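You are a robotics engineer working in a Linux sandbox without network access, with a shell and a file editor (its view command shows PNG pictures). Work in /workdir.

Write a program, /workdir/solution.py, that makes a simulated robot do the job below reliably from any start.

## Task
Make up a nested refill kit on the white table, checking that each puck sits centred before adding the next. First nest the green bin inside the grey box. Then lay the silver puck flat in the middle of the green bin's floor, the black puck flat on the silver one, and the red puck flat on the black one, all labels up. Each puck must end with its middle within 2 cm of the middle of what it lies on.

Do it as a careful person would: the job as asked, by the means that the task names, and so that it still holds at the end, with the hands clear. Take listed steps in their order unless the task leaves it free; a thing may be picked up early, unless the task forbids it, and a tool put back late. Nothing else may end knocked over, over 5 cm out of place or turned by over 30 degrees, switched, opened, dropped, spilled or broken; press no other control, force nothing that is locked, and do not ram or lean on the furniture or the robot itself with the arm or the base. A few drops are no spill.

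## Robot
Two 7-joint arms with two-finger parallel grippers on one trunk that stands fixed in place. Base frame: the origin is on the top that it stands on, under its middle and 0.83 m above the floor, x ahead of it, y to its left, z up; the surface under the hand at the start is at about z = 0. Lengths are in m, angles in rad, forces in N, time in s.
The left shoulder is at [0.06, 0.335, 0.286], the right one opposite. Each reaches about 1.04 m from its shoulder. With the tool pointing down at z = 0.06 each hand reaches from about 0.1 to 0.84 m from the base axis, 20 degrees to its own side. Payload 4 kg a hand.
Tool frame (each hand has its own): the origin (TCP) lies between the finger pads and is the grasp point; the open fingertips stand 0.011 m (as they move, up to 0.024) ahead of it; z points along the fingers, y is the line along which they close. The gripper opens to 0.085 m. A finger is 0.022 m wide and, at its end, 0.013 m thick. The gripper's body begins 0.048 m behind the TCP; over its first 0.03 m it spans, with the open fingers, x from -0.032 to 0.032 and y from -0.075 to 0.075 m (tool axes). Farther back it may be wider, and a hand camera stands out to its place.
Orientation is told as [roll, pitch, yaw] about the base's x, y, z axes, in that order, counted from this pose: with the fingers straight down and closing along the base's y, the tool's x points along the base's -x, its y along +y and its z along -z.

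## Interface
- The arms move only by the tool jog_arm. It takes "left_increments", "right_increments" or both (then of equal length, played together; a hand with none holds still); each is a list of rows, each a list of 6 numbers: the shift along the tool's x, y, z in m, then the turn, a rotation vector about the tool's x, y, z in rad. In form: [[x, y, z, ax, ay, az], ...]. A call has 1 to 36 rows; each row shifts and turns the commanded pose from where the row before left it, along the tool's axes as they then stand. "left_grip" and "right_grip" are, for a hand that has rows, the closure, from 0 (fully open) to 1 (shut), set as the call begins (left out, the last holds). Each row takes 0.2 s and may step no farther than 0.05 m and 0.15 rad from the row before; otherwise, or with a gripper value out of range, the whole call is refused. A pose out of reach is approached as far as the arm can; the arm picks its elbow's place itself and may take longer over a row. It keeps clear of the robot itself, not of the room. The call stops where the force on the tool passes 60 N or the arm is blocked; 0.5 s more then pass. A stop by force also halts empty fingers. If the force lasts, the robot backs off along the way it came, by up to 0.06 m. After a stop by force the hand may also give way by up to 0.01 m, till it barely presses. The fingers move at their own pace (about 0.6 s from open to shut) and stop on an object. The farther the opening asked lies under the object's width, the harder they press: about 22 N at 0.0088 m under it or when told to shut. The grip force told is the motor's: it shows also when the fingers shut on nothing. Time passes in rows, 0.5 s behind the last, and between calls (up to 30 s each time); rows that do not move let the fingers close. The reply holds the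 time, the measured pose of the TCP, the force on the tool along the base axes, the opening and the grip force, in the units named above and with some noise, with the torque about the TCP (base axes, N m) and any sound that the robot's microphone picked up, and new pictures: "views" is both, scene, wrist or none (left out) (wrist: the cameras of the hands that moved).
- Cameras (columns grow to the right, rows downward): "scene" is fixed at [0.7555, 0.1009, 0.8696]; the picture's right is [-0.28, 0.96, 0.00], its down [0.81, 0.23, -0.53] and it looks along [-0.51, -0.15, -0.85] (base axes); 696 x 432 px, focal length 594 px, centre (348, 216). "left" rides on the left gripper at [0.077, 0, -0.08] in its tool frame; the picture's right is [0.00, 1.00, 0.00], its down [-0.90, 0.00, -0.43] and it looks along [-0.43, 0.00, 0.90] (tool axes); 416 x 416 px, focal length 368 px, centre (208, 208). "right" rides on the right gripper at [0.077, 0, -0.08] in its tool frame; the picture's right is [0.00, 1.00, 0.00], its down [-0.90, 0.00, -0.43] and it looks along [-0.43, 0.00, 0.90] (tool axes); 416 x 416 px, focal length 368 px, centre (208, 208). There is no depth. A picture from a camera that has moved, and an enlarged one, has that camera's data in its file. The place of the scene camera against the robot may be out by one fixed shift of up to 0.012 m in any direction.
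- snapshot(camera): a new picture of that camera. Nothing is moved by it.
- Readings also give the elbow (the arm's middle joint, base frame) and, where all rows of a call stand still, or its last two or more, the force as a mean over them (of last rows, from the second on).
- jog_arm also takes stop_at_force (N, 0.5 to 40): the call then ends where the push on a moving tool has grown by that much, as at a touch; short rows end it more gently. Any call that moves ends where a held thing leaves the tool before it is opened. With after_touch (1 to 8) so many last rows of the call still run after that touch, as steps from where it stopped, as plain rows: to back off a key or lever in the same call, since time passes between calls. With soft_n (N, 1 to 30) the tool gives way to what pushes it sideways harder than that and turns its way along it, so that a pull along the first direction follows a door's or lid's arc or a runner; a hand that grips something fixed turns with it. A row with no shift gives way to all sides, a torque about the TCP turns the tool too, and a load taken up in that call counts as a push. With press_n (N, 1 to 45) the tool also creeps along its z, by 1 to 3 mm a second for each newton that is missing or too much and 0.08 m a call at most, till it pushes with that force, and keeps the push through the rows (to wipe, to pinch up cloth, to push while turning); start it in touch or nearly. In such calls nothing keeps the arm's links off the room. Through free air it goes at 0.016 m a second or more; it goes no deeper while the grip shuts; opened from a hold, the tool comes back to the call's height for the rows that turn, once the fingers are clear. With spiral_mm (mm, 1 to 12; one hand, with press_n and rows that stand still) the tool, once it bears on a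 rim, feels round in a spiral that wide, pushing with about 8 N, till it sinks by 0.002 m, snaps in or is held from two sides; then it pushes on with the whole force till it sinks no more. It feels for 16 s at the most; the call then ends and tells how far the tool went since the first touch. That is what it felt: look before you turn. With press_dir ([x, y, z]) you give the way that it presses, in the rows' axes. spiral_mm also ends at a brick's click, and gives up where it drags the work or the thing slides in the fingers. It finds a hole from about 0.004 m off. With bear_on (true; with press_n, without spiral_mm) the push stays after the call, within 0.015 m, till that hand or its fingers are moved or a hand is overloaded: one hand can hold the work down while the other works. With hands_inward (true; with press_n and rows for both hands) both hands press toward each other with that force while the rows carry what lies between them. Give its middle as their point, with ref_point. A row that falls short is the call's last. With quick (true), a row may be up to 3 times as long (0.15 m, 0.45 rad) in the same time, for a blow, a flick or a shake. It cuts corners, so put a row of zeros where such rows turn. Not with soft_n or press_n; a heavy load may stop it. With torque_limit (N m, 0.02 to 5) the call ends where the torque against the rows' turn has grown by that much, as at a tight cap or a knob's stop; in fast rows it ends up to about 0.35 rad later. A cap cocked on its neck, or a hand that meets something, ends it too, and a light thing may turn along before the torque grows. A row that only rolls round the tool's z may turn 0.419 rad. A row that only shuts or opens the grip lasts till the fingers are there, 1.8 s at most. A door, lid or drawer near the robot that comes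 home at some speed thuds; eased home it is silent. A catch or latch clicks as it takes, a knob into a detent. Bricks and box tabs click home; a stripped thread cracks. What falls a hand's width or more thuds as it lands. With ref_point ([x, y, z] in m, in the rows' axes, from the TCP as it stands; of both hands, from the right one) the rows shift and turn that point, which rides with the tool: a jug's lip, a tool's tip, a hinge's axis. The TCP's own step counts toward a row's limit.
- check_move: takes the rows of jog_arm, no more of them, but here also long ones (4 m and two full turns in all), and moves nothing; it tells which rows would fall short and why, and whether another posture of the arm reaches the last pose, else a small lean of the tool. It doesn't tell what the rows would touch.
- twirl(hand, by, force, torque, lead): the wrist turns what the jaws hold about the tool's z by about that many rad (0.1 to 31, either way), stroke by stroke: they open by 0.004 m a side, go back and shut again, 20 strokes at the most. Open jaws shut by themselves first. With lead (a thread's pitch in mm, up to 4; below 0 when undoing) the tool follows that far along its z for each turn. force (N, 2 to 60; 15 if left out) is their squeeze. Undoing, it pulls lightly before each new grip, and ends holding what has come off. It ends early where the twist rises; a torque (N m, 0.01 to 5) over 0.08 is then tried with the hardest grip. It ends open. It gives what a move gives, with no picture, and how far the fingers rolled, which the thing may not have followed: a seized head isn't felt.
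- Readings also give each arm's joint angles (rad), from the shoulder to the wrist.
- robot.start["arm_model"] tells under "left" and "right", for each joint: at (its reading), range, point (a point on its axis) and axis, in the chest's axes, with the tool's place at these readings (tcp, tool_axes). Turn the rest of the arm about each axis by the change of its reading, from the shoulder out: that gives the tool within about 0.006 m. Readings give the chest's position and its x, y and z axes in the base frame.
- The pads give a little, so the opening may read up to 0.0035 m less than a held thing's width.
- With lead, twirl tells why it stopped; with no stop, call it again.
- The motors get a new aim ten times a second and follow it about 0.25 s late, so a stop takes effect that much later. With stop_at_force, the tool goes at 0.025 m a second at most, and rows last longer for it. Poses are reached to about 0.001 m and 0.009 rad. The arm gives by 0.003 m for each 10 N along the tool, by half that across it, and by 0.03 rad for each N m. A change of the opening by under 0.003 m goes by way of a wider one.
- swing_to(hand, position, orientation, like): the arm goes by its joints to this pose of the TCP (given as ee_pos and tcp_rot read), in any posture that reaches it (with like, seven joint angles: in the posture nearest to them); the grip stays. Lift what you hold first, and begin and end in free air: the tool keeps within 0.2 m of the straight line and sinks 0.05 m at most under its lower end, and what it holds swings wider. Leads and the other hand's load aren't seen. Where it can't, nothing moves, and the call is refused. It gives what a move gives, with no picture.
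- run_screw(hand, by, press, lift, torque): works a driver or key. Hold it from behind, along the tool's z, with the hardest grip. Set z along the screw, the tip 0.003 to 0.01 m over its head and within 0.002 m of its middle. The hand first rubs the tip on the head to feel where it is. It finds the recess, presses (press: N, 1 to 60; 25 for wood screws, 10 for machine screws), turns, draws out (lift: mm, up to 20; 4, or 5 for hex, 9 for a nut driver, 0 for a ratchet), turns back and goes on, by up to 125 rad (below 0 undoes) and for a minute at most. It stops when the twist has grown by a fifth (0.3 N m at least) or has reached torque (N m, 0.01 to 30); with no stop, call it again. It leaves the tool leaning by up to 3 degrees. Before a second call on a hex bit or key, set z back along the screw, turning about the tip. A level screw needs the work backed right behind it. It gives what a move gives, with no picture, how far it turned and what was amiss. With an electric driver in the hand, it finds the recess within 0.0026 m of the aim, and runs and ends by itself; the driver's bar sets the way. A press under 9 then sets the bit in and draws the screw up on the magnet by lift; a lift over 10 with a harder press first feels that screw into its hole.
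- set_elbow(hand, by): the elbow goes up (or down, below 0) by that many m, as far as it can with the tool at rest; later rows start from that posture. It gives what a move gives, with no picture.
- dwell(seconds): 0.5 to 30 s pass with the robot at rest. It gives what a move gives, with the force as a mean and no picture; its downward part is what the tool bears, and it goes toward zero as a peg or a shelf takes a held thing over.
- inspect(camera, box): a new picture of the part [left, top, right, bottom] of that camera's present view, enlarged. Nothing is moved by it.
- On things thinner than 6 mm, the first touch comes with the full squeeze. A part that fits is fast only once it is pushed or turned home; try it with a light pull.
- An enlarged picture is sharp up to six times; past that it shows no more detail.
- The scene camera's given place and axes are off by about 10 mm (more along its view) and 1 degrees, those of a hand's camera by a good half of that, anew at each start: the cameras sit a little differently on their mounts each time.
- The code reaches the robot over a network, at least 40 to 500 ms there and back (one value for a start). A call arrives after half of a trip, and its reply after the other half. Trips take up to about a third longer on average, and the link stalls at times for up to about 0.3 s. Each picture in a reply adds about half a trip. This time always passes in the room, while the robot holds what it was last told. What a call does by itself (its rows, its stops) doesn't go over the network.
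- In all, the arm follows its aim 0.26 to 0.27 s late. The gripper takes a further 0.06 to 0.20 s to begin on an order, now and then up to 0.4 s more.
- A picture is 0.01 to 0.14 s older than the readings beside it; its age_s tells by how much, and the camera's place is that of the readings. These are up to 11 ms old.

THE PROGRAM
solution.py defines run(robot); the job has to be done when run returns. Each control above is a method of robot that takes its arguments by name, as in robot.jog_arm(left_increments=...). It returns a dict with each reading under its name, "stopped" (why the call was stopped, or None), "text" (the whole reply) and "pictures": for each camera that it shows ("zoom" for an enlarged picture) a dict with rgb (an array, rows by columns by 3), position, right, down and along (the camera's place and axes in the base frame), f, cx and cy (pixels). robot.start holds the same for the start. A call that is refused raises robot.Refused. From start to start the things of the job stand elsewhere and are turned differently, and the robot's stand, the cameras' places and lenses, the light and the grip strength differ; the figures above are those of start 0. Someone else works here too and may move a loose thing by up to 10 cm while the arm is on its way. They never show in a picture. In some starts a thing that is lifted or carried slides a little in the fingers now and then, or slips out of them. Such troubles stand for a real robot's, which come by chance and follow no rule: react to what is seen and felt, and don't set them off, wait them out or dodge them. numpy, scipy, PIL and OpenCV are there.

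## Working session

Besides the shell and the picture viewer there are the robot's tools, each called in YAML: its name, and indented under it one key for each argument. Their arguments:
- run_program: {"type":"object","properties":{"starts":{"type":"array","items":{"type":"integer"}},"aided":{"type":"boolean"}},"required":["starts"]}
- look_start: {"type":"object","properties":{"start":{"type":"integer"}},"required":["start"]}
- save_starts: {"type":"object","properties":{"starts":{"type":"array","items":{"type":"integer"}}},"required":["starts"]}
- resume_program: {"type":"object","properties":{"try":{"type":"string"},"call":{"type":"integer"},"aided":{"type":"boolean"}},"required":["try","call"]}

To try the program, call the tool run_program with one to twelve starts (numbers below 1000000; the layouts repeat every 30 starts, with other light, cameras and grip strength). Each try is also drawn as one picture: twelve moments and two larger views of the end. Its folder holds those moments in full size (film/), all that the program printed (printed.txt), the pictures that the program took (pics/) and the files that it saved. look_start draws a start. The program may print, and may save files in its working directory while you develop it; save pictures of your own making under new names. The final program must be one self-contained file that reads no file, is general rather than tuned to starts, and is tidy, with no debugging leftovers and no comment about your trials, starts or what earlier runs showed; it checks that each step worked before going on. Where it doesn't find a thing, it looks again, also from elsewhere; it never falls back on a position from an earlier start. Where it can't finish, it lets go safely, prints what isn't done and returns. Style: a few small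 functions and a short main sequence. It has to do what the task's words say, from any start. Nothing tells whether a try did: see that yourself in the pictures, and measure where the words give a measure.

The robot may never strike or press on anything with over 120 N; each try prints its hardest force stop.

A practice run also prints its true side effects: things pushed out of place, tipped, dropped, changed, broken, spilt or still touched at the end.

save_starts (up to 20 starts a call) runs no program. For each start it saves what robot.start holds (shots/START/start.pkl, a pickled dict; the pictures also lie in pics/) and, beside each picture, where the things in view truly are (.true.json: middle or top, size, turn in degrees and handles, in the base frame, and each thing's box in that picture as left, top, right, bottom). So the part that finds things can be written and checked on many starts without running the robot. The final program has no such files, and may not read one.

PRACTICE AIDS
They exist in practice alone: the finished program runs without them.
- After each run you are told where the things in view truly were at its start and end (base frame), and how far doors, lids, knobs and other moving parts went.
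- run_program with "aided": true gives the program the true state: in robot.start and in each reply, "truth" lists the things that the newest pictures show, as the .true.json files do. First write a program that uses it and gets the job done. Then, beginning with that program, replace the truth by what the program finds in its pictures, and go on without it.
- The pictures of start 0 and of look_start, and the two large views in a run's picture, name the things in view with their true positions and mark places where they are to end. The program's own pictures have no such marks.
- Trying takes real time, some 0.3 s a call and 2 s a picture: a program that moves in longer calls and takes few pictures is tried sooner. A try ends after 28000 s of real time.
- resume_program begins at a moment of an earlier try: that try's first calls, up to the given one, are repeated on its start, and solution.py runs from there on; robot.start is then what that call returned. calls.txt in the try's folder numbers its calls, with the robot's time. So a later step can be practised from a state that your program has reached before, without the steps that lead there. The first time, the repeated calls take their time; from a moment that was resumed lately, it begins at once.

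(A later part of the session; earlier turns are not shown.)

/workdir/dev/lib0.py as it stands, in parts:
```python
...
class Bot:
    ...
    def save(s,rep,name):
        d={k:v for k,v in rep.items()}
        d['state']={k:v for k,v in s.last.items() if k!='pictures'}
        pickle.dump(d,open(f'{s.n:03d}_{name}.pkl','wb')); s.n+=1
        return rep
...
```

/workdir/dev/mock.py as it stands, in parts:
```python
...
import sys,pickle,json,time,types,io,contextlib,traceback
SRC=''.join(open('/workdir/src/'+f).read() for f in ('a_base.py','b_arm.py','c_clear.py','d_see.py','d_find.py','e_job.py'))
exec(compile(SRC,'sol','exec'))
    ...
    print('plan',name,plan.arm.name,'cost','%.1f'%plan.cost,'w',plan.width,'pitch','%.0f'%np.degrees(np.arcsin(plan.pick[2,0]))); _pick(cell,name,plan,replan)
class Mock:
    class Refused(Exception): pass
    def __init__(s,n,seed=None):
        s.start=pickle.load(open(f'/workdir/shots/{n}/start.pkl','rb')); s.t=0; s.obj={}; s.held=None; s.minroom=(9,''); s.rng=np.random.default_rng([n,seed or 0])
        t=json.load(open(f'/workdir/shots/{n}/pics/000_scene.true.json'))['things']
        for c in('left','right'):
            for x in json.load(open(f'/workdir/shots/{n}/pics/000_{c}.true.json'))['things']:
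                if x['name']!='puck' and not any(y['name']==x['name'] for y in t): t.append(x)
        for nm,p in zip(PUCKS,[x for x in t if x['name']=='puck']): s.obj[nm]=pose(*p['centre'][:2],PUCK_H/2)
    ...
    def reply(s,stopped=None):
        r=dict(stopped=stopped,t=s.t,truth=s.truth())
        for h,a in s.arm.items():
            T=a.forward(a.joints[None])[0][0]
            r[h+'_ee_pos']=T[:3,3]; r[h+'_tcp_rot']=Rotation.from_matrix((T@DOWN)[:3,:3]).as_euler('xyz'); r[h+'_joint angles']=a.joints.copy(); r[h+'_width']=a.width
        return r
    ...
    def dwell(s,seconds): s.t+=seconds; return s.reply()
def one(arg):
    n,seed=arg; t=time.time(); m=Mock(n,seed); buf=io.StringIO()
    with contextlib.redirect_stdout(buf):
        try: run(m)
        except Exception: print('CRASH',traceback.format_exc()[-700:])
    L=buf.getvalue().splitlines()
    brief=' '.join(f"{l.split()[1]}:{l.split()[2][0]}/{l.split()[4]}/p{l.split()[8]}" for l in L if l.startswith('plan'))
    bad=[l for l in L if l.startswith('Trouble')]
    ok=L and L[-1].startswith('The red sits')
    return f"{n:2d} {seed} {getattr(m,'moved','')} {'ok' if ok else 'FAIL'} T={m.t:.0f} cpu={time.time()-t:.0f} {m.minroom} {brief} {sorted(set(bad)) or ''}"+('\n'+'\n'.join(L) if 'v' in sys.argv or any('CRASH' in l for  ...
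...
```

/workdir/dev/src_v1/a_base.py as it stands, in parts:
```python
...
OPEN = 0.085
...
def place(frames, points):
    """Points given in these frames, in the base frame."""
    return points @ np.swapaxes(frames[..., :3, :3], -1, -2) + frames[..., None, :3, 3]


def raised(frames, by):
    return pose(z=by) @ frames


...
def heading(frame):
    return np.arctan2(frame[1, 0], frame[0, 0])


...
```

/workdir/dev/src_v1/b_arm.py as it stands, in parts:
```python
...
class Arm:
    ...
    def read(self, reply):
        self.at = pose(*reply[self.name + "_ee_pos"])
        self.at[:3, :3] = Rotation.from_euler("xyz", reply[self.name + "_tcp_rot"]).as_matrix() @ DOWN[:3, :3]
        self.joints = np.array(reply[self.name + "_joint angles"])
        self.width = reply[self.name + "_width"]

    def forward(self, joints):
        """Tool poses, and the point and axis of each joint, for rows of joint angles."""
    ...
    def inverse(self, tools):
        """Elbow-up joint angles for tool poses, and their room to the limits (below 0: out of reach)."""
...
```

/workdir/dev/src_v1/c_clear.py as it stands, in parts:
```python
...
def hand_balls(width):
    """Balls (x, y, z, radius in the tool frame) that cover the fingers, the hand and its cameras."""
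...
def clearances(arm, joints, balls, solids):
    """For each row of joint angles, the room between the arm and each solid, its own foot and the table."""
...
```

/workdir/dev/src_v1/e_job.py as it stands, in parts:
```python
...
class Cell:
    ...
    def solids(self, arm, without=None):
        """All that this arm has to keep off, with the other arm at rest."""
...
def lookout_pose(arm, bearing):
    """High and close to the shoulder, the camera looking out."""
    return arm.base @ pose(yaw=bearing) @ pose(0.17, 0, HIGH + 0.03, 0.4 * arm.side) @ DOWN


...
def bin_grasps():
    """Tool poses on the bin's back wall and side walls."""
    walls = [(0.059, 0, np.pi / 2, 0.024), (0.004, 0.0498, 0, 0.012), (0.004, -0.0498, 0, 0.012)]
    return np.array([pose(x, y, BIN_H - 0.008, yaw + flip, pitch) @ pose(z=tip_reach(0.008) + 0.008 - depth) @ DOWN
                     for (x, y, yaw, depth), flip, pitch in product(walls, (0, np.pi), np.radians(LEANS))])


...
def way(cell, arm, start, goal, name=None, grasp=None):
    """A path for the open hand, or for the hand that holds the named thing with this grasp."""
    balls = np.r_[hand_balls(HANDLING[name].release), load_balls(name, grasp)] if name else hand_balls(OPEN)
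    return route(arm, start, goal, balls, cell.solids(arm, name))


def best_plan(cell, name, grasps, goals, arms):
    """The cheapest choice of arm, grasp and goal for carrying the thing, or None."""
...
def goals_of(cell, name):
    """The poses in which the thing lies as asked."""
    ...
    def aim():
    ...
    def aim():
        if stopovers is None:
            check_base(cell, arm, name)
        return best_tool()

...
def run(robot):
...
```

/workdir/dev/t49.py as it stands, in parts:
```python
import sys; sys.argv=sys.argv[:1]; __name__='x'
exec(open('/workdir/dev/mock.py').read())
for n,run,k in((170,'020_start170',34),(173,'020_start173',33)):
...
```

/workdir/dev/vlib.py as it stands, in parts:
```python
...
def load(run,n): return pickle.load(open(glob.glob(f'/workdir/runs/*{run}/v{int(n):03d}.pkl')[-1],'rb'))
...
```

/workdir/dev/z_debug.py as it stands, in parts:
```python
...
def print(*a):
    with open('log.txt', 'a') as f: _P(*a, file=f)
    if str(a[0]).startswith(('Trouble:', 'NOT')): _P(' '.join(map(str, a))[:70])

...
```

```bash
cd /workdir; cat src/d_find.py; cat build.sh
```

```text
# ---------------------------------------------------------------- finding things

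Sighting = namedtuple("Sighting", "frame merit")  # from a merit of 1 on it is believed
TRUST = 0.7  # added to the merit where the thing is known to be


def strayed(frames, known):
    """A slight preference for the known pose, to settle what a part view leaves open."""
    return np.minimum(unlike(frames, known), 0.05)


def fit_silhouette(view, parts, colour, hidden, z, known):
    """The pose in which the parts cover this colour and little else, how well they do, and their share in view."""
    colour = colour * ~hidden
    weights, mass = np.float32(2 * colour - ~hidden), cv2.blur(colour, (41, 41))
    spots = view.places(z + parts[0][:, 2].max() / 2, 0.01, mass > 0.2)
    spots = peaks(lambda frames: view.sample(mass, frames, np.zeros((1, 3)))[:, 0], spots, 2, 0.12)
    if not len(spots):
        return None, 0, 0
    seeds = np.concatenate([grid(*spot[:2, 3], z, np.radians(np.arange(0, 360, 30)), 0) for spot in spots])
    if known is not NOWHERE:
        seeds = np.concatenate([seeds, [pose(*known[:2, 3], z, heading(known))]])

    def score(frames, _):
        sums = [cv2.mean(weights, mask)[0] * cv2.countNonZero(mask) for mask in view.silhouettes(frames, parts)]
        return np.array(sums) / colour.sum() - 0.2 * strayed(frames, known)

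    rough = climb(score, seeds, 0.016, level_moves, 0.005)[0]
    best = climb(score, np.concatenate([rough[:3], rough[0] @ swivels(0.02)]), 0.004, level_moves)[0][0]
    mask = view.mask(best, parts) & ~hidden
    blobs, _ = ndimage.label(ndimage.binary_fill_holes(colour > 0.5) & ~hidden)
    blob = np.isin(blobs, blobs[mask]) & (blobs > 0)
    return best, np.sum(mask & blob) / (np.sum(mask | blob) + 1), mask.sum() / (view.mask(best, parts, 400).sum() + 1)


def inside(frame, box, margin=0.0):
    return np.all(np.abs((np.linalg.inv(box) @ frame)[..., :2, 3]) < np.add((0.07, 0.1), margin), -1)


def find_bin(view, things):
    green, hidden, known, box = view.tint(1, 0.08), view.hidden, things["bin"], things["box"]
    nested = known is not NOWHERE and inside(known, box)
    if nested:
        eye = (np.linalg.inv(box) @ view.frame)[:2, 3]
        near_walls = [middle + block(*[(-1, 1)] * 3) * half
                      for middle, half in WALLS["box"] if (eye - middle[:2]) @ middle[:2] > 0]
        hidden = hidden | (view.mask(box, near_walls) & (green < 0.5)) if near_walls else hidden
    frame, purity, share = fit_silhouette(view, BIN_PARTS, green, hidden, BOX_FLOOR * nested, known)
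    if frame is not None:
        frame[2, 3] = BOX_FLOOR * inside(frame, box)
    return Sighting(frame, 20 * (purity - 0.8) * share)


def find_binder(view, things):
    blue = cv2.morphologyEx(np.uint8((view.tint(2, 0.02) > 0.5) & ~view.hidden), cv2.MORPH_OPEN, np.ones((5, 5)))
    blobs, hull = ndimage.label(cv2.dilate(blue, np.ones((31, 31))))[0] * blue, np.zeros(blue.shape, np.float32)
    if blobs.any():
        largest = np.uint8(blobs == np.bincount(blobs[blobs > 0]).argmax())
        cv2.fillConvexPoly(hull, cv2.convexHull(cv2.findNonZero(largest)), 1)
    frame, purity, share = fit_silhouette(view, BINDER_PARTS, hull, view.hidden, 0, NOWHERE)
    return Sighting(frame, 400 * (purity - 0.85) * share)


def find_box(view, things):
    covered = cv2.dilate(np.uint8(view.hidden | (view.tint(1, 0.08) + view.tint(2, 0.1) > 0.5)), np.ones((5, 5)))
    image, known = np.where(covered, np.nan, np.minimum(view.shade, view.table_shade - 0.1)), things["box"]
    spots = raised(view.places(0.03, 0.015, ~view.hidden), -0.03)
    if known is not NOWHERE:
        spots = np.concatenate([spots, known @ grid(*[np.linspace(-0.105, 0.105, 15)] * 2, 0, 0, 0)])

    def score(frames, reach=0.01):
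        return match(view, image, BOX_EDGES, darker, frames, max(reach, 0.002))[0] - strayed(frames, known) + 1

    seeds = (spots[:, None] @ pose(yaw=np.radians(np.arange(-90, 90, 15)))).reshape(-1, 4, 4)
    frames, _ = climb(score, peaks(score, seeds, 30, 0.001), 0.008, level_moves)
    if not len(frames):
        return Sighting(None, 0)
    (found,), (visible,), _ = np.add(match(view, image, BOX_EDGES, darker, frames[:1], 0.01), match(
        view, np.where(covered[..., None], np.nan, view.colour), BOX_EDGES, different, frames[:1], 0.002))
    return Sighting(frames[0], (found - 0.3 * visible) / 0.34)


def flattened(patches, points=FACE):
    """Samples of a puck's face, relative to their mean and without their slope."""
    plane = np.float32(np.linalg.qr(points)[0])
    return (patches - patches @ plane @ plane.T) / (patches.mean(-1, keepdims=True) + 10)


def printed(view, frame):
    """Whether the middle of a flat puck's upper face shows any print."""
    core = disc(0.0105)
    patch = view.sample(view.paper, pose(*frame[:3, 3])[None], core, cv2.BORDER_REPLICATE)
    return flattened(patch, core).std() * patch.mean() > 4.5


def yellowish(view, frame):
    """Whether a puck's face in this pose shows yellow: hand tools have some, the pucks none."""
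    red, green, blue = view.sample(view.rgb, frame[None], FACE, cv2.BORDER_REPLICATE)[0].T
    return np.mean((green > 1.4 * blue + 15) & (red > green)) > 0.03


def label_patterns():
    """The labelled face (paper with a code square over a line of text), turned all ways, on dark to bright bodies."""
    x, y, _ = np.moveaxis(place(pose(yaw=TURNS), FACE), -1, 0)

    def patch(middle, wide, high):
        return special.ndtr((wide - np.abs(x)) / 0.0014) * special.ndtr((high - np.abs(y - middle)) / 0.0014)

    paper, ink = patch(0, 0.0092, 0.0123), 0.38 * patch(0.0037, 0.0046, 0.0047) + 0.3 * patch(-0.0077, 0.0072, 0.0025)
    looks = [(1, body) for body in (0.1, 0.3, 0.5, 0.7, 0.85, 1, 1.2)] + [(0.55, body) for body in (0.9, 1, 1.1)]
    faces = np.concatenate([paper - dark * ink + body * (1 - paper) for dark, body in looks])
    return np.float32(flattened(200 * faces))


LABELS = label_patterns()


def label_likeness(view, frames):
    patches = view.sample(view.paper, frames, FACE, cv2.BORDER_REPLICATE)
    flat = flattened(patches)
    likeness = 2 * flat @ LABELS.T / (np.sum(flat ** 2, 1)[:, None] + np.sum(LABELS ** 2, 1))
    return likeness.max(1) * np.minimum(patches.max(1) / 150, 1)


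def puck_outline(view, frames, reach):
    return sum(edge_share(view, PUCK_EDGES, frames, max(reach, 0.0007), rule) for rule in (different, crisp))


def centred(view, frame):
    """A labelled puck's pose with more weight on its outline, since a shadow or a glare on the label misleads."""
    def score(frames, reach=0.002):
        return label_likeness(view, frames) + 0.75 * puck_outline(view, frames, reach)

    seeds = frame @ grid(*[np.linspace(-0.012, 0.012, 9)] * 2, 0, 0, 0)
    return climb(score, np.r_[[frame], peaks(score, seeds, 6, 0.001)], 0.0012, slides, 0.0002)[0][0]


def puck_places(view, things, name, spacing, wanted):
    """Where this puck may lie flat, level by level: on the table, in the bin, and on the other pucks that are there."""
    table, span = view.places(PUCK_H / 2, spacing, wanted), np.arange(-0.04, 0.041, spacing)
    table[:, 2, 3] += BOX_FLOOR * inside(table, things["box"])
    others = sum(gap(things[puck], things["bin"]) < IN_BIN for puck in PUCKS if puck != name)
    return [table[gap(table, things["bin"]) > IN_BIN]] + [
        things["bin"] @ grid(span, span, BIN_FLOOR + (level + 0.5) * PUCK_H, 0, 0) for level in range(others + 1)]


def labelled_pucks(view, things, name):
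    """Sightings of pucks that lie label up."""
    busy = (cv2.morphologyEx(view.paper, cv2.MORPH_GRADIENT, view.square(0.016)) > 12) & ~view.hidden

    def score(frames, reach):
        return label_likeness(view, frames) + 0.4 * edge_share(view, PUCK_EDGES, frames, max(reach, 0.0007))

    levels = zip(puck_places(view, things, name, 0.0025, busy), (60, 10, 10, 10))
    seeds = [peaks(lambda frames: label_likeness(view, frames), places, count, 0.005) for places, count in levels]
    seeds += [things[puck][None] for puck in PUCKS if label_up(things[puck]) > 0]
    fits = zip(*climb(score, np.concatenate(seeds), 0.0012, slides, 0.0002))
    return [Sighting(frame, (value - 0.75) / 0.3) for frame, value in fits if printed(view, frame)]


def outlined_pucks(view, things, name, lost):
    """Sightings of pucks that lie flat or stand on edge, by their outline: at the known place, or anywhere if lost."""
    green, known = view.tint(1, 0.08), things[name]
    crowd = cv2.dilate(np.uint8(view.cluttered() & (green < 0.5) & ~view.hidden), view.square(0.004))
    _, blobs, sizes, _ = cv2.connectedComponentsWithStats(crowd)
    bulky = crowd * (sizes[blobs, 2:4].max(-1) > 0.1 * view.scale)
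    crowd = np.where(view.hidden, 0.5, crowd)

    def alone(frames):
        hollow = view.sample(green, pose(*frames[:, :3, 3].T), ring(0.008, 0.01), cv2.BORDER_REPLICATE).mean(1)
        return edge_share(view, PUCK_EDGES, frames, 0.004, bare_outside, crowd) - hollow

    def rough_score(frames):
        return edge_share(view, PUCK_EDGES, frames, 0.004) + alone(frames) - 0.5

    def score(frames, reach=0.002):
        return puck_outline(view, frames, reach) + alone(frames)

    def sighting(frame, value):
        doubtful = not label_up(frame) and bulky[view.mask(frame, [PUCK_CORNERS])].any()
        merit = min((value + alone(frame[None])[0] - 2) / (1.1 if doubtful else 0.66), 1.01)
        return Sighting(pose(*frame[:3, 3]) if label_up(frame) and printed(view, frame) else frame, merit)

    spots = [pose(*known[:2, 3], known[2, 3] - (0 if label_up(known) else PUCK_R - PUCK_H / 2))]
    if lost:
        busy = cv2.dilate(np.uint8(crowd > 0.5), view.square(0.026))
        for places, count in zip(puck_places(view, things, name, 0.004, busy), (8, 3, 1, 1)):
            spots += list(peaks(rough_score, places, count, 0.015))
    span = np.linspace(-0.012, 0.012, 7)
    turns = np.arctan2(known[1, 2], known[0, 2]) + np.radians(np.arange(-80, 81, 20))
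    flat, on_edge = grid(span, span, 0, 0, np.pi), grid(span, span, PUCK_R - PUCK_H / 2, turns, np.pi / 2)
    fits = []
    for offsets, moves in ((flat, slides), (on_edge, edge_moves)):
        seeds = np.concatenate([peaks(score, spot @ offsets, 3, 0.001) for spot in spots])
        fits += zip(*climb(score, seeds, 0.002, moves, 0.0002))
    return [sighting(*fit) for fit in sorted(fits, key=lambda fit: -fit[1])]


def colour_name(view, frame, things):
    """Which puck this is. In the bin a side shows green, but there it is known which of them was laid where."""
    side, up = ring(PUCK_R, 0), label_up(frame)
    side = side[np.argsort(side @ (np.linalg.inv(frame) @ view.frame)[:3, 3])[-5:]]
    top, side = (np.median(view.sample(view.rgb, frame[None], part, cv2.BORDER_REPLICATE)[0], 0)
                 for part in (ring(0.016, up * PUCK_H / 2) if up else side, side))
    if top[0] > 1.25 * top[1:].max() + 8:
        return "red"
    label = view.sample(view.paper, frame[None], FACE, cv2.BORDER_REPLICATE)
    white = label.max() if up > 0 else np.exp(view.table_shade) - 25
    tone = (top + side).mean() / 2 / white
    if gap(frame, things["bin"]) < IN_BIN:
        tone = top.mean() / white + 0.12 * (expected(frame, things["silver"]) - expected(frame, things["black"]))
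    return "black" if tone < 0.45 else "silver"


def expected(frame, known):
    """1 if a thing in this pose lies as it was known to, else 0."""
    return int(gap(frame, known) < 0.02 and abs((frame - known)[2, 3]) < 0.008 and label_up(frame) == label_up(known))


def find_puck(view, things, name, lost):
    """The best sighting of this puck that does not lie under a better one in the picture."""
    def trusted(sighting):
        return sighting.merit + TRUST * expected(sighting.frame, things[colour_name(view, sighting.frame, things)])

    def sightings():
        yield from sorted(labelled_pucks(view, things, name), key=lambda each: -each.merit - trusted(each))
        if lost or label_up(things[name]) < 1:
            yield from outlined_pucks(view, things, name, lost)

    taken = np.zeros_like(view.hidden)
    for sighting in (each for each in sightings() if trusted(each) > 1 and not yellowish(view, each.frame)):
        mask = view.mask(sighting.frame, [PUCK_CORNERS])
        if colour_name(view, sighting.frame, things) == name and np.sum(mask & ~taken) > 0.5 * mask.sum():
            return sighting._replace(frame=centred(view, sighting.frame)) if label_up(sighting.frame) > 0 else sighting
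        taken |= mask
    return Sighting(None, 0)


def find(view, things, name, lost=False):
    """A sighting of the thing; one at its known place needs less to be believed."""
    finders = {"box": find_box, "bin": find_bin, "binder": find_binder}
    frame, merit = finders[name](view, things) if name in finders else find_puck(view, things, name, lost)
    return Sighting(frame, 0 if frame is None else merit + TRUST * expected(frame, things[name]))


class Eyes:
    """The cameras, and a map of where the table is not bare."""

    def __init__(self, robot):
        self.robot, self.clutter = robot, np.ones(table_points(MAP_STEP).shape[:2])
        self.pad_views, self.shifts = {"left": [], "right": []}, {}

    def view(self, arm, load):
        if arm is None:
            return View(self.robot.snapshot(camera="scene")["pictures"]["scene"])
        picture = self.robot.snapshot(camera=arm.name)["pictures"][arm.name]
        if len(self.pad_views[arm.name]) < 4 and not load:
            self.pad_views[arm.name].append((View(picture), arm.at, pad_edges(arm.width)))
            self.shifts[arm.name] = camera_shift(self.pad_views[arm.name])
        view = View(picture)
        view.frame[:3, 3] += arm.at[:3, :3] @ self.shifts[arm.name]
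        view.hidden = view.mask(arm.at, finger_parts(arm.width))
        if load:
            parts = BIN_PARTS if load.name == "bin" else [1.15 * PUCK_CORNERS]
            view.hidden |= view.mask(arm.at @ np.linalg.inv(load.grasp), parts)
        elif arm.at[2, 3] > 0.14:
            cluttered = np.where(view.hidden, np.nan, view.cluttered())
            seen = view.sample(cluttered, pose(z=0.01)[None], table_points(MAP_STEP))
            self.clutter = np.where(np.isnan(seen), self.clutter, seen)
        return view

    def clutter_near(self, points, reach):
        """From 0 to 1, how much of the table around these points is not bare."""
        cells = np.moveaxis((points - table_points(MAP_STEP)[0, 0])[..., 1::-1] / MAP_STEP, -1, 0)
        return ndimage.map_coordinates(ndimage.gaussian_filter(self.clutter, reach / MAP_STEP), cells, order=1, cval=1)
#!/bin/bash
cd /workdir; cat src/a_base.py src/b_arm.py src/c_clear.py src/d_see.py src/d_find.py src/e_job.py "$@" > solution.py; python3 -m pyflakes solution.py 2>/dev/null; python3 -c "import ast;ast.parse(open('solution.py').read())"; wc solution.py
```

```bash
cd /workdir; cp solution.py dev/final_v1.py; cp -r src dev/src_v1; python3 -c "
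from PIL import Image, ImageDraw
fs=['runs/028_start198/pics/117_right.png','runs/028_start198/pics/121_right.png']+['runs/028_start192/pics/%s.png'%n for n in ('013_left','016_left','020_right','023_right')]
im=Image.new('RGB',(3*416,2*416))
for k,f in enumerate(fs):
    a=Image.open(f).convert('RGB').resize((416,416)); ImageDraw.Draw(a).text((4,4),f[9:],fill=(255,0,0)); im.paste(a,((k%3)*416,(k//3)*416))
im.save('dev/m.png')"
```

```text
(no output)
```

View /workdir/dev/m.png

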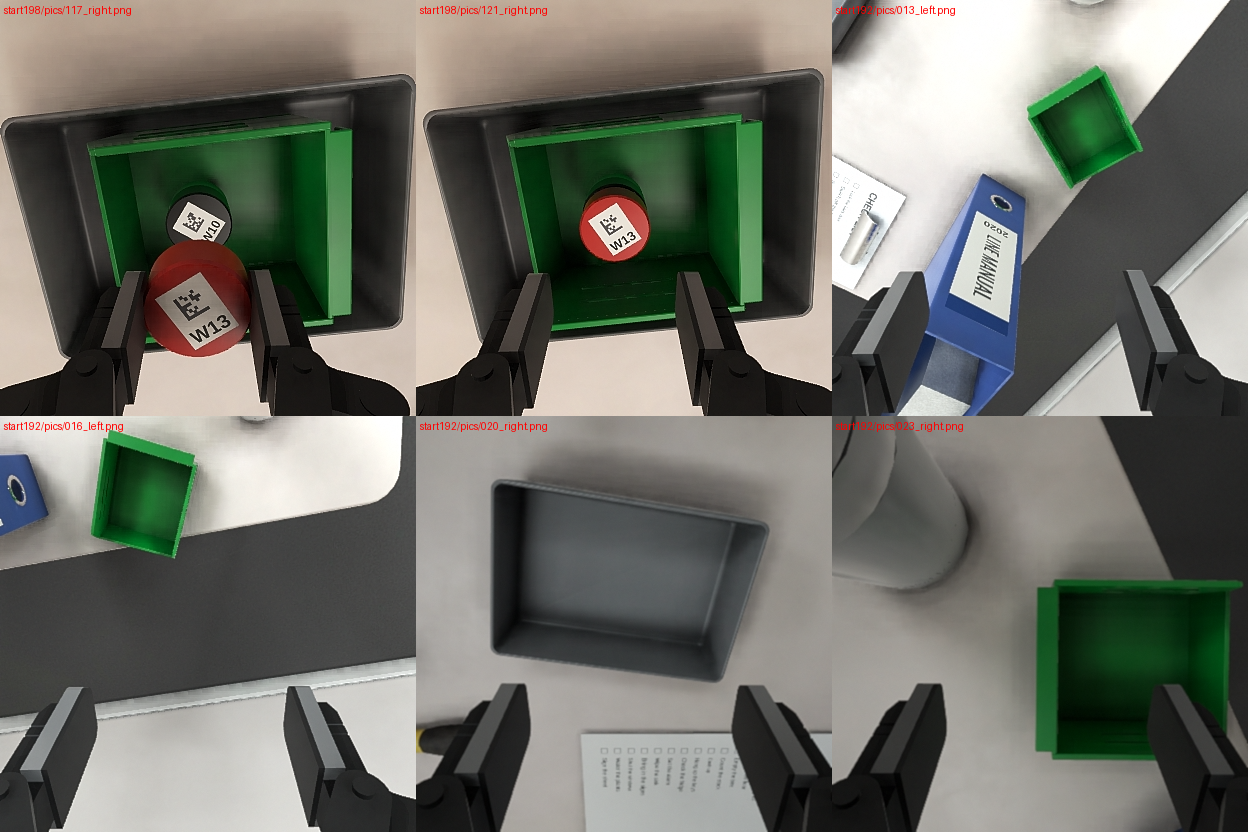

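```bash
cd /workdir; cat runs/028_start192/pics/023_right.json | head -c 900; echo; ls shots | tr '\n' ' '; cat dev/mock_d.txt | head -40 | cut -c1-200
```

```text
{"position": [0.1608, 0.3958, 0.2838], "right": [0.427, 0.9043, -0.0004], "down": [0.904, -0.4269, 0.0261], "along": [0.0235, -0.0114, -0.9996], "f": 367.9, "cx": 208.0, "cy": 208.0, "age_s": 0.024}
0 1 10 11 12 13 14 15 16 17 170 173 18 19 2 20 21 22 23 24 25 26 27 28 29 3 4 5 6 7 8 9  1 None  ok T=262 cpu=26 (0.01, 'cross screwdriver right jog t=165') bin:r/1.6/p0 silver:r/2.5/p0 black:l/1.0/p0 black:r/3.1/p50 black:r/3.1/p-8 red:r/1.5/p-8 
 3 None  ok T=257 cpu=28 (0.012, 'binder left jog t=2') bin:l/0.7/p-8 silver:l/0.1/p0 silver:l/2.7/p50 silver:r/2.4/p0 black:l/3.4/p-16 red:l/1.6/p-8 
 5 None  ok T=240 cpu=20 (0.007, 'cross screwdriver right jog t=183') bin:l/1.7/p-16 silver:l/2.4/p0 black:l/3.1/p-8 red:l/0.7/p-16 red:r/3.3/p50 red:r/1.3/p-8 
 7 None  ok T=234 cpu=20 (0.008, 'mast left jog t=111') bin:r/0.6/p0 silver:r/2.8/p-8 black:l/1.3/p16 black:r/3.6/p50 black:r/3.1/p-0 red:r/1.6/p-16 
 9 None  ok T=200 cpu=17 (0.001, 'cross screwdriver right jog t=86') bin:r/0.8/p8 silver:r/5.8/p50 silver:r/2.5/p-8 black:r/3.2/p-16 red:r/2.4/p-24 
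11 None  FAIL T=162 cpu=18 (0.016, 'cross screwdriver left jog t=73') bin:l/0.6/p0 silver:l/2.9/p8 black:l/4.7/p-32 ['Trouble: the red lies where no hand can take it']
13 None  ok T=208 cpu=18 (0.025, 'cross screwdriver left jog t=138') bin:r/1.1/p16 silver:l/2.6/p0 black:l/3.5/p50 black:l/3.1/p-8 red:l/1.3/p-8 
15 None  ok T=259 cpu=23 (-0.045, 'mast left jog t=118') bin:l/0.8/p0 silver:r/0.2/p0 silver:l/3.2/p50 silver:r/2.6/p0 black:r/3.0/p-8 red:r/1.7/p-16 
17 None  FAIL T=154 cpu=22 (0.002, 'mast left jog t=109') bin:r/0.9/p0 silver:l/2.6/p0 black:l/3.9/p8 ['Trouble: the red lies where no hand can take it']
19 None  ok T=241 cpu=20 (-0.035, 'mast left jog t=130') bin:l/1.1/p-16 silver:l/2.8/p8 black:l/0.2/p0 black:l/3.1/p50 black:l/3.2/p-8 red:r/1.9/p-16 
21 None  ok T=200 cpu=23 (0.011, 'mast right jog t=155') bin:r/1.3/p0 silver:r/3.5/p50 silver:r/2.5/p0 black:r/3.1/p-8 red:r/1.5/p-8 
23 None  ok T=235 cpu=27 (0.015, 'cross screwdriver right jog t=190') bin:r/1.7/p0 silver:r/2.5/p0 black:r/3.4/p-16 red:r/0.2/p0 red:r/2.8/p50 red:r/1.4/p-8 
25 None  ok T=224 cpu=25 (-0.045, 'mast left jog t=156') bin:r/0.7/p0 silver:r/2.3/p0 black:l/0.6/p0 black:l/3.4/p50 black:l/3.0/p8 red:l/1.3/p8 
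27 None  ok T=200 cpu=24 (0.002, 'cross screwdriver right jog t=69') bin:r/0.6/p0 silver:r/5.9/p50 silver:r/2.5/p0 black:l/4.1/p-16 red:l/2.0/p-24 
29 None  ok T=284 cpu=37 (0.009, 'binder left jog t=56') bin:l/2.0/p-8 silver:r/2.5/p0 black:l/3.9/p-16 red:r/0.8/p16 red:l/2.8/p50 red:r/1.4/p-8 
```

save_starts:
  starts: [192]

```text
shots/192: start.pkl, pics/000_scene.true.json, pics/000_right.true.json, pics/000_left.true.json
```

```bash
cd /workdir; export OMP_NUM_THREADS=1 OPENBLAS_NUM_THREADS=1; cat > dev/u1.py <<'EOF'
"""Replay the pictures of a run on the mock's kinematics."""
import sys,glob
sys.argv=sys.argv[:1]+['0','[None]']
src=open('/workdir/dev/mock.py').read()
import pickle,json,time,types,io,contextlib,traceback
from PIL import Image
SRC=''.join(open('/workdir/src/'+f).read() for f in ('a_base.py','b_arm.py','c_clear.py','d_see.py','d_find.py','e_job.py'))
exec(compile(SRC,'sol','exec'))
exec(src[src.index('class Mock'):src.index('def one(arg)')])
pics=[f for f in sorted(glob.glob('/workdir/runs/028_start192/pics/*.json')) if '000_' not in f]
class M(Mock):
    def snapshot(s,camera):
        f=pics.pop(0); assert camera in f,(camera,f); p=json.load(open(f)); p['rgb']=np.array(Image.open(f[:-4]+'png').convert('RGB'))
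        a=s.arm[camera]; T=a.forward(a.joints[None])[0][0]
        print('snap',f[-14:],np.round(place(T,np.array([[0.077,0,-0.08]]))[0]-p['position'],3))
        return dict(s.reply(),pictures={camera:p})
m=M(192); C={}
_Cell=Cell
class Cell(_Cell):
    def __init__(s,r): super().__init__(r); C['c']=s
_pick=pick
def pick(cell,name,plan,replan):
    print('plan',name,plan.arm.name,'cost','%.1f'%plan.cost,'w',plan.width,'pitch','%.0f'%np.degrees(np.arcsin(plan.pick[2,0])),np.round(plan.pick[:3,3],3)); 
    for k,v in cell.things.items(): print('  ',k,np.round(v[:3,3],3),round(np.degrees(heading(v))))
    _pick(cell,name,plan,replan)
try: run(m)
except Exception as e: print('EXC',repr(e))
c=C['c']
for k,v in c.things.items(): print('  ',k,np.round(v[:3,3],3),round(np.degrees(heading(v))))
pickle.dump(dict(things=c.things,clutter=c.eyes.clutter,arms=[(a.aim,a.joints,a.width) for a in c.arms]),open('dev/u1.pkl','wb'))
a=c.arms[1]; print(np.round(a.aim,3),np.round(a.joints,2)); q,sp=a.inverse(a.aim[None]); print(np.round(q,2),sp)
print(np.round(clearances(a,q,hand_balls(OPEN),c.solids(a)),3))
for h in (0.15,0.18,0.21,0.3,0.4,0.47):
    q,sp=a.inverse(raised(a.aim,h-a.aim[2,3])[None]); print(h,np.round(q,2),sp,np.round(clearances(a,q,hand_balls(OPEN),c.solids(a))[0,3:8],3))
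EOF
python3 dev/u1.py
```

```text
snap 004_right.json [0. 0. 0.]
snap 007_right.json [0. 0. 0.]
snap /010_left.json [0.001 0.    0.   ]
snap /013_left.json [ 0. -0.  0.]
snap /016_left.json [ 0.    -0.001  0.   ]
snap 020_right.json [ 0. -0. -0.]
plan bin left cost 2.5 w 0.04 pitch -16 [0.174 0.458 0.083]
   binder [0.498 0.402 0.   ] 2
   box [0.265 0.032 0.   ] -9
   bin [0.219 0.435 0.   ] -115
   silver [ 0.349 -0.206  0.01 ] 0
   black [ 0.108 -0.065  0.01 ] 0
   red [ 0.214 -0.395  0.01 ] 0
EXC AssertionError(('left', '/workdir/runs/028_start192/pics/023_right.json'))
   binder [0.498 0.402 0.   ] 2
   box [0.265 0.032 0.   ] -9
   bin [0.219 0.435 0.   ] -115
   silver [ 0.349 -0.206  0.01 ] 0
   black [ 0.108 -0.065  0.01 ] 0
   red [ 0.214 -0.395  0.01 ] 0
[[-0.825  0.565  0.     0.227]
 [ 0.565  0.825  0.    -0.364]
 [ 0.     0.    -1.     0.43 ]
 [ 0.     0.     0.     1.   ]] [-0.21 -0.34  0.    1.73  0.    1.75  2.75]
[[-0.21 -0.34  0.    1.73  0.    1.75  2.75]] [0.10505886]
[[0.426 0.235 0.415 0.569 0.399 0.441 0.643 0.658 0.447 0.435 0.435 0.567
  0.8   0.762 0.763 0.755 0.865 0.419 0.482 0.398 0.157 0.473]]
0.15 [[-0.21 -0.06  0.    2.53  0.    0.67  2.75]] [-0.07101855] [0.557 0.421 0.45  0.652 0.643]
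0.18 [[-0.21 -0.15  0.    2.46  0.    0.83  2.75]] [0.0001123] [0.558 0.412 0.444 0.65  0.643]
0.21 [[-0.21 -0.21  0.    2.39  0.    0.97  2.75]] [0.07544209] [0.561 0.407 0.442 0.647 0.644]
0.3 [[-0.21 -0.33  0.    2.14  0.    1.33  2.75]] [0.10503254] [0.57  0.4   0.441 0.643 0.645]
0.4 [[-0.21 -0.35  0.    1.83  0.    1.66  2.75]] [0.10505524] [0.569 0.399 0.441 0.643 0.653]
0.47 [[-0.21 -0.31  0.    1.58  0.    1.87  2.75]] [0.06939076] [0.57  0.4   0.441 0.643 0.667]
```

```bash
cd /workdir; export OMP_NUM_THREADS=1 OPENBLAS_NUM_THREADS=1; sed -i 's|^try: run(m)|_bp=best_plan\ndef best_plan(cell,name,grasps,goals,arms):\n    if len(arms)==2 and pics: arms=arms[1:]\n    return _bp(cell,name,grasps,goals,arms)\ntry: run(m)|' dev/u1.py; python3 dev/u1.py
```

```text
snap 004_right.json [0. 0. 0.]
snap 007_right.json [0. 0. 0.]
snap /010_left.json [0.001 0.    0.   ]
snap /013_left.json [ 0. -0.  0.]
snap /016_left.json [ 0.    -0.001  0.   ]
snap 020_right.json [ 0. -0. -0.]
plan bin right cost 1.4 w 0.04 pitch 24 [0.258 0.403 0.082]
   binder [0.498 0.402 0.   ] 2
   box [0.265 0.032 0.   ] -9
   bin [0.219 0.435 0.   ] -115
   silver [ 0.349 -0.206  0.01 ] 0
   black [ 0.108 -0.065  0.01 ] 0
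   red [ 0.214 -0.395  0.01 ] 0
snap 023_right.json [0.114 0.042 0.001]
EXC IndexError('pop from empty list')
   binder [0.498 0.402 0.   ] 2
   box [0.265 0.032 0.   ] -9
   bin [0.214 0.439 0.   ] -115
   silver [ 0.349 -0.206  0.01 ] 0
   black [ 0.108 -0.065  0.01 ] 0
   red [ 0.214 -0.395  0.01 ] 0
[[ 0.389  0.905  0.173  0.253]
 [ 0.827 -0.426  0.368  0.407]
 [ 0.407  0.    -0.914  0.152]
 [ 0.     0.     0.     1.   ]] [ 1.52  0.96  0.44  0.96 -0.37  0.87 -0.02]
[[ 1.35  0.94  0.    0.95  0.12  0.85 -0.28]] [0.61257634]
[[0.299 0.14  0.269 0.056 0.038 0.151 0.025 0.022 0.231 0.261 0.324 0.231
  0.081 0.08  0.076 0.076 0.119 0.403 0.349 0.406 0.554 0.189]]
0.15 [[ 1.35  0.94  0.    0.95  0.12  0.84 -0.28]] [0.61592571] [0.056 0.038 0.152 0.026 0.022]
0.18 [[ 1.35  0.92  0.    0.9   0.11  0.91 -0.27]] [0.57002482] [0.06  0.042 0.141 0.018 0.022]
0.21 [[ 1.35  0.9   0.    0.85  0.1   0.99 -0.26]] [0.51336445] [0.06  0.046 0.127 0.007 0.022]
0.3 [[ 1.35  0.89  0.    0.59  0.09  1.26 -0.23]] [0.25180884] [ 0.084  0.054  0.066 -0.03   0.022]
0.4 [[ 1.35  1.14  0.   -0.3   0.09  1.89 -0.17]] [-1.] [ 0.125  0.058  0.027 -0.03   0.065]
0.47 [[ 1.35  1.07  0.   -0.3   0.08  1.96 -0.17]] [-1.] [ 0.15   0.063  0.032 -0.012  0.106]
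```

```bash
cd /workdir; export OMP_NUM_THREADS=1 OPENBLAS_NUM_THREADS=1; cat > dev/u2.py <<'EOF'
import sys,pickle,json,time,io,contextlib,traceback
src=open('/workdir/dev/mock.py').read()
SRC=''.join(open('/workdir/src/'+f).read() for f in ('a_base.py','b_arm.py','c_clear.py','d_see.py','d_find.py','e_job.py'))
exec(compile(SRC,'sol','exec'))
exec(src[src.index('class Mock'):src.index('def one(arg)')])
np.set_printoptions(linewidth=200,suppress=True)
m=Mock(192); c=Cell(m); d=pickle.load(open('dev/u1.pkl','rb')); c.things=d['things']; c.eyes.clutter=d['clutter']
p=json.load(open('runs/028_start192/pics/023_right.json')); al,dn,rt=(np.array(p[k]) for k in('along','down','right'))
T=np.eye(4); T[:3,:3]=Rotation.from_matrix(np.c_[-0.43*al-0.9*dn,rt,0.9*al-0.43*dn]).as_matrix(); T[:3,3]=p['position']-T[:3,:3]@(0.077,0,-0.08)
a=c.arms[1]; a.aim=a.at=T; a.joints=a.inverse(T[None])[0][0]; print(np.round(T,3))
l=c.arms[0]; l.aim=l.at=lookout_pose(l,l.rest); l.joints=l.inverse(l.aim[None])[0][0]
for h in (0.1,0.15,0.18,0.21,0.3,0.4,0.47):
    q,sp=a.inverse(raised(a.aim,h-a.aim[2,3])[None]); print(h,np.round(q,2),sp,np.round(clearances(a,q,hand_balls(OPEN),c.solids(a))[0,3:8],3))
for arm in c.arms:
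    pl=best_plan(c,'bin',bin_grasps(),goals_of(c,'bin'),[arm]); print(arm.name, pl and (pl.cost,np.round(pl.pick[:3,3],3)))
x,y=(a.aim-a.base)[:2,3]; g=raised(lookout_pose(a,np.clip(np.arctan2(y,x),*a.bearings)),-0.02); print(np.round(g,2))
print(way(c,a,a.aim,g) is None)
share=0.5-0.5*np.cos(np.linspace(0,np.pi,25))[:,None]
for height in (0.15,0.21,0.3,.4,.47):
    ends=np.array([raised(e,max(0,height-e[2,3])) for e in (a.aim,g)]); (f,la),sp=a.inverse(ends)
    for lead in (1,.4,2.5):
        J=f+share**np.r_[lead,np.ones(5),lead]*(la-f); r=clearances(a,J,hand_balls(OPEN),c.solids(a)); print(height,lead,np.round(sp,2),np.round(r.min(0)[3:8],3),np.round(r.min(),3),r.min(0).argmin(),r.min(1).argmin())
EOF
python3 dev/u2.py
```

```text
[[-0.826  0.427 -0.369  0.195]
 [ 0.39   0.904  0.174  0.38 ]
 [ 0.407 -0.    -0.913  0.179]
 [ 0.     0.     0.     1.   ]]
0.1 [[ 1.21  1.2   0.    0.55 -0.43  1.38  1.57]] [0.21356766] [0.033 0.041 0.244 0.069 0.009]
0.15 [[ 1.21  1.17  0.    0.45 -0.42  1.49  1.52]] [0.11736713] [0.033 0.029 0.23  0.05  0.026]
0.18 [[ 1.21  1.17  0.    0.36 -0.42  1.58  1.48]] [0.02413111] [0.034 0.029 0.212 0.039 0.038]
0.21 [[ 1.21  1.2   0.    0.2  -0.42  1.7   1.43]] [-0.13392138] [0.034 0.032 0.191 0.029 0.05 ]
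0.3 [[ 1.21  1.3   0.   -0.3  -0.45  2.06  1.27]] [-1.] [ 0.034  0.028  0.143 -0.024  0.073]
0.4 [[ 1.21  1.18  0.   -0.3  -0.44  2.17  1.25]] [-1.] [0.075 0.033 0.114 0.006 0.115]
0.47 [[ 1.2   1.11  0.   -0.3  -0.42  2.24  1.24]] [-1.] [0.118 0.033 0.089 0.027 0.14 ]
left (np.float64(2.3526857927895777), array([0.258, 0.417, 0.084]))
right None
[[-0.55 -0.83  0.    0.09]
 [-0.83  0.55  0.   -0.16]
 [ 0.    0.   -1.    0.41]
 [ 0.    0.    0.    1.  ]]
True
0.15 1 [0.03 0.11] [ 0.032 -0.014  0.075 -0.009  0.038] -0.014 4 8
0.15 0.4 [0.03 0.11] [-0.006 -0.022  0.064  0.005  0.038] -0.022 4 4
0.15 2.5 [0.03 0.11] [ 0.034  0.011  0.087 -0.008  0.038] -0.008 6 6
0.21 1 [-0.13  0.11] [ 0.033 -0.011  0.062 -0.025  0.05 ] -0.025 6 5
0.21 0.4 [-0.13  0.11] [ 0.013 -0.022  0.059 -0.015  0.05 ] -0.022 4 5
0.21 2.5 [-0.13  0.11] [ 0.034  0.014  0.077 -0.023  0.05 ] -0.023 6 5
0.3 1 [-1.    0.11] [ 0.034 -0.004  0.031 -0.024  0.073] -0.024 6 0
0.3 0.4 [-1.    0.11] [ 0.026 -0.022  0.023 -0.026  0.073] -0.026 6 1
0.3 2.5 [-1.    0.11] [ 0.034  0.02   0.053 -0.024  0.073] -0.024 6 0
0.4 1 [-1.    0.11] [0.075 0.001 0.023 0.006 0.115] 0.001 4 9
0.4 0.4 [-1.    0.11] [ 0.072 -0.017  0.012 -0.01   0.115] -0.017 4 6
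0.4 2.5 [-1.    0.11] [0.075 0.025 0.048 0.006 0.115] 0.006 6 0
0.47 1 [-1.    0.07] [0.118 0.01  0.021 0.027 0.14 ] 0.01 4 8
0.47 0.4 [-1.    0.07] [ 0.116 -0.008  0.007  0.009  0.14 ] -0.008 4 5
0.47 2.5 [-1.    0.07] [0.118 0.031 0.045 0.027 0.14 ] 0.027 6 0
```

```bash
cd /workdir; for s in 027_start181 027_start183 028_start195 028_start201 028_start202 028_start200; do echo == $s; grep -n dwell runs/$s/calls.txt | head -3 | tr '\n' ';'; n=$(grep -n dwell runs/$s/calls.txt | head -1 | cut -d: -f1); sed -n "$((n-5)),$((n+8))p" runs/$s/calls.txt | tr '\n' ';'; echo; done
cat > solution.py <<'EOF'
def run(robot):
    s = robot.start
    print(s["text"][:700])
    r = robot.dwell(seconds=0.5)
    print({k: v for k, v in r.items() if "width" in k or "grip" in k})
EOF
```

```text
== 027_start181
34:34 126.4 s dwell;51:51 168.6 s dwell;83:83 242.9 s dwell;29 113.8 s snapshot;30 119.8 s jog_arm;31 119.9 s snapshot;32 123.2 s jog_arm;33 124.8 s jog_arm;34 126.4 s dwell;35 127.2 s jog_arm;36 128.1 s jog_arm;37 129.4 s jog_arm;38 130.2 s jog_arm;39 134.5 s jog_arm;40 134.7 s snapshot;41 143.9 s jog_arm;42 144.0 s snapshot;
== 027_start183
25:25 120.6 s dwell;20 107.9 s jog_arm;21 108.2 s snapshot;22 114.7 s jog_arm;23 115.0 s snapshot;24 118.7 s jog_arm;25 120.6 s dwell;26 121.7 s jog_arm;27 123.2 s jog_arm;28 124.8 s jog_arm;29 129.4 s jog_arm;30 129.7 s snapshot;31 139.6 s jog_arm;32 139.9 s snapshot;33 145.2 s jog_arm;
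== 028_start195
25:25 71.1 s dwell;20 62.5 s jog_arm;21 62.6 s snapshot;22 67.3 s jog_arm;23 67.4 s snapshot;24 69.5 s jog_arm;25 71.1 s dwell;26 72.0 s jog_arm;27 73.2 s jog_arm;28 74.6 s jog_arm;29 79.4 s jog_arm;30 80.3 s set_elbow;31 80.4 s snapshot;32 89.0 s jog_arm;33 92.6 s set_elbow;
== 028_start201
25:25 69.8 s dwell;20 59.1 s snapshot;21 63.8 s jog_arm;22 63.9 s snapshot;23 66.4 s jog_arm;24 68.2 s jog_arm;25 69.8 s dwell;26 70.5 s jog_arm;27 71.3 s jog_arm;28 72.5 s jog_arm;29 76.2 s jog_arm;30 76.2 s snapshot;31 81.4 s jog_arm;32 81.5 s snapshot;33 84.5 s jog_arm;
== 028_start202
24:24 68.8 s dwell;19 60.2 s jog_arm;20 60.3 s snapshot;21 65.0 s jog_arm;22 65.0 s snapshot;23 67.2 s jog_arm;24 68.8 s dwell;25 69.6 s jog_arm;26 70.6 s jog_arm;27 72.0 s jog_arm;28 74.1 s jog_arm;29 74.2 s snapshot;30 79.0 s jog_arm;31 79.1 s snapshot;32 82.0 s jog_arm;
== 028_start200
41:41 105.7 s dwell;36 97.8 s jog_arm;37 98.8 s jog_arm;38 98.9 s snapshot;39 102.8 s jog_arm;40 104.2 s jog_arm;41 105.7 s dwell;42 106.5 s jog_arm;43 107.7 s jog_arm;44 109.5 s jog_arm;45 111.9 s jog_arm;46 112.0 s snapshot;47 119.4 s jog_arm;48 119.5 s snapshot;49 123.2 s jog_arm;
```

resume_program:
  try: "028_start195"
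  call: 24

```text
start 195: the program ran to its end; ended at 70 s after 1 calls; force stops 0; side effects: none; picture: runs/030_start195/film.png
truly, at the start (base frame, m): parts bin middle [0.328, 0.326, 0.036], turned -26.0 degrees; spare box top [0.167, 0.098, 0.004], turned 177.0 degrees; puck middle [0.408, -0.089, 0.01], turned 136.0 degrees; first green parts bin top [0.327, 0.326, 0.003], turned -26.0 degrees; puck middle [0.261, -0.129, 0.01], turned 48.0 degrees; puck middle [0.291, -0.363, 0.01], turned -123.0 degrees; ring binder middle [0.55, 0.5, 0.159], turned -90.0 degrees; cross screwdriver middle [0.56, -0.15, 0.015], turned -84.0 degrees; clipboard middle [0.66, 0.2, 0.009], turned 0.0 degrees; hex key set middle [0.55, -0.4, 0.014], turned -100.0 degrees
truly, at the end (base frame, m): parts bin middle [0.272, 0.339, 0.036], turned -28.0 degrees; spare box top [0.167, 0.098, 0.004], turned 177.0 degrees; puck middle [0.408, -0.089, 0.01], turned 136.0 degrees; puck middle [0.261, -0.129, 0.01], turned 48.0 degrees; puck middle [0.291, -0.363, 0.01], turned -123.0 degrees; ring binder middle [0.55, 0.5, 0.159], turned -90.0 degrees; parts box middle [0.167, 0.098, 0.03], turned 177.0 degrees; clipboard middle [0.66, 0.2, 0.009], turned 0.0 degrees; spray bottle trigger middle [0.47, -0.583, 0.225], turned to -0.0 degrees (shut 0.0, open 20.0)
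truly, parts that move: spray bottle trigger turns from 0 (shut) to 20 (open) degrees: -0 at the start, -0 to -0 on the way, -0 at the end
t: 69.1
left_ee_pos: [0.3805, 0.3005, 0.072]
left_tcp_rot: [0.0, 0.14, 1.115]
left_contact_force: [-0.2, -0.3, 0.5]
left_mean force: [-0.04, -0.07, -0.07]
left_wrist_torque: [0.03, 0.01, 0.04]
left_width: 0.0
left_grip_force: 31.6
left_joint angles: [-2.862, -0.527, -2.635, 2.173, -0.597, 0.675, 2.707]
left_elbow: [0.2581, 0.2542, 0.6473]
right_ee_pos: [0.2267, -0.3639, 0.4299]
right_tcp_rot: [-0.002, 0.002, -0.595]
right_contact_force: [0.8, -0.6, 1.2]
right_mean force: [0.15, 0.19, -0.24]
right_wrist_torque: [-0.01, 0.01, -0.02]
right_width: 0.0664
right_grip_force: 0.2
right_joint angles: [-0.136, -0.337, 0.038, 1.728, 0.014, 1.752, 2.721]
right_elbow: [-0.0805, -0.3171, 0.6856]
left join
{'left_width': 0.0, 'left_grip_force': 31.8, 'right_width': 0.0664, 'right_grip_force': 0.0}
```

resume_program:
  try: "028_start202"
  call: 23

```text
start 202: the program ran to its end; ended at 68 s after 1 calls; force stops 0; side effects: none; picture: runs/031_start202/film.png
truly, at the start (base frame, m): parts bin middle [0.277, 0.306, 0.036], turned 26.0 degrees; spare box top [0.293, 0.012, 0.004], turned -79.0 degrees; puck middle [0.419, -0.169, 0.01], turned -146.0 degrees; puck middle [0.175, -0.112, 0.01], turned -12.0 degrees; puck middle [0.338, -0.208, 0.01], turned -31.0 degrees; ring binder middle [0.55, 0.45, 0.159], turned -90.0 degrees; cross screwdriver middle [0.559, -0.2, 0.015], turned -84.0 degrees; parts box middle [0.293, 0.012, 0.03], turned -79.0 degrees; clipboard middle [0.659, 0.15, 0.009], turned 0.0 degrees
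truly, at the end (base frame, m): parts bin middle [0.201, 0.266, 0.036], turned 27.0 degrees; spare box top [0.293, 0.012, 0.004], turned -79.0 degrees; puck middle [0.419, -0.169, 0.01], turned -146.0 degrees; puck middle [0.175, -0.112, 0.01], turned -12.0 degrees; puck middle [0.338, -0.208, 0.01], turned -31.0 degrees; ring binder middle [0.55, 0.45, 0.159], turned -90.0 degrees; parts box middle [0.293, 0.012, 0.03], turned -79.0 degrees; clipboard middle [0.659, 0.15, 0.009], turned 0.0 degrees
t: 66.9
left_ee_pos: [0.1518, 0.4729, 0.4299]
left_tcp_rot: [-0.003, 0.0, 1.396]
left_contact_force: [0.0, -0.4, 0.3]
left_mean force: [0.24, -0.28, -0.11]
left_wrist_torque: [0.02, 0.01, 0.02]
left_width: 0.0665
left_grip_force: 0.1
left_joint angles: [-0.92, -0.34, 0.051, 1.73, 0.014, 1.751, 2.716]
left_elbow: [-0.0283, 0.2244, 0.6812]
right_ee_pos: [0.328, 0.331, 0.073]
right_tcp_rot: [0.003, 0.143, -1.137]
right_contact_force: [0.3, 0.0, 0.2]
right_mean force: [-0.14, -0.01, -0.32]
right_wrist_torque: [-0.05, -0.02, 0.0]
right_width: 0.0
right_grip_force: 30.2
right_joint angles: [1.161, 1.129, 0.079, 0.719, -0.192, 1.206, 0.935]
right_elbow: [0.2159, 0.0174, 0.4631]
right joints allow a
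{'left_width': 0.0665, 'left_grip_force': 0.0, 'right_width': 0.0, 'right_grip_force': 30.2}
```

resume_program:
  try: "028_start200"
  call: 40

```text
start 200: the program ran to its end; ended at 105 s after 1 calls; force stops 0; side effects: none; picture: runs/032_start200/film.png
truly, at the start (base frame, m): parts bin middle [0.193, 0.276, 0.036], turned 75.0 degrees; spare box top [0.382, 0.07, 0.004], turned -93.0 degrees; puck middle [0.351, -0.126, 0.01], turned 112.0 degrees; puck middle [0.182, -0.164, 0.01], turned -86.0 degrees; puck middle [0.289, -0.474, 0.01], turned -146.0 degrees; parts box middle [0.382, 0.07, 0.03], turned -93.0 degrees; cross screwdriver middle [0.51, -0.205, 0.015], turned -84.0 degrees; ring binder middle [0.55, 0.4, 0.159], turned -90.0 degrees; clipboard middle [0.61, 0.145, 0.009], turned 0.0 degrees
truly, at the end (base frame, m): parts bin middle [0.385, 0.072, 0.04], turned -5.0 degrees; spare box top [0.382, 0.07, 0.004], turned -93.0 degrees; puck middle [0.4, -0.055, 0.01], turned 106.0 degrees; first green parts bin top [0.384, 0.072, 0.007], turned -5.0 degrees; puck middle [0.182, -0.164, 0.01], turned -86.0 degrees; puck middle [0.289, -0.474, 0.01], turned -146.0 degrees; cross screwdriver middle [0.51, -0.205, 0.015], turned -84.0 degrees; parts box middle [0.382, 0.07, 0.03], turned -93.0 degrees; clipboard middle [0.61, 0.145, 0.009], turned 0.0 degrees
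t: 103.8
left_ee_pos: [0.1517, 0.4733, 0.4299]
left_tcp_rot: [-0.003, -0.003, 1.4]
left_contact_force: [-0.2, -0.2, -0.8]
left_mean force: [0.11, -0.02, 0.03]
left_wrist_torque: [0.01, -0.03, -0.01]
left_width: 0.0665
left_grip_force: 0.0
left_joint angles: [-0.895, -0.342, 0.065, 1.731, 0.021, 1.749, 2.7]
left_elbow: [-0.0336, 0.2206, 0.6836]
right_ee_pos: [0.3506, -0.1252, 0.0257]
right_tcp_rot: [-0.002, -0.005, 1.672]
right_contact_force: [-0.7, 0.9, -0.7]
right_mean force: [-0.06, 0.19, -0.24]
right_wrist_torque: [0.0, 0.0, 0.01]
right_width: 0.0001
right_grip_force: 33.1
right_joint angles: [0.78, 0.62, 0.236, 2.171, -0.38, 0.384, -1.702]
right_elbow: [0.2382, -0.1614, 0.6267]
right joi
{'left_width': 0.0665, 'left_grip_force': 0.1, 'right_width': 0.0001, 'right_grip_force': 33.2}
```

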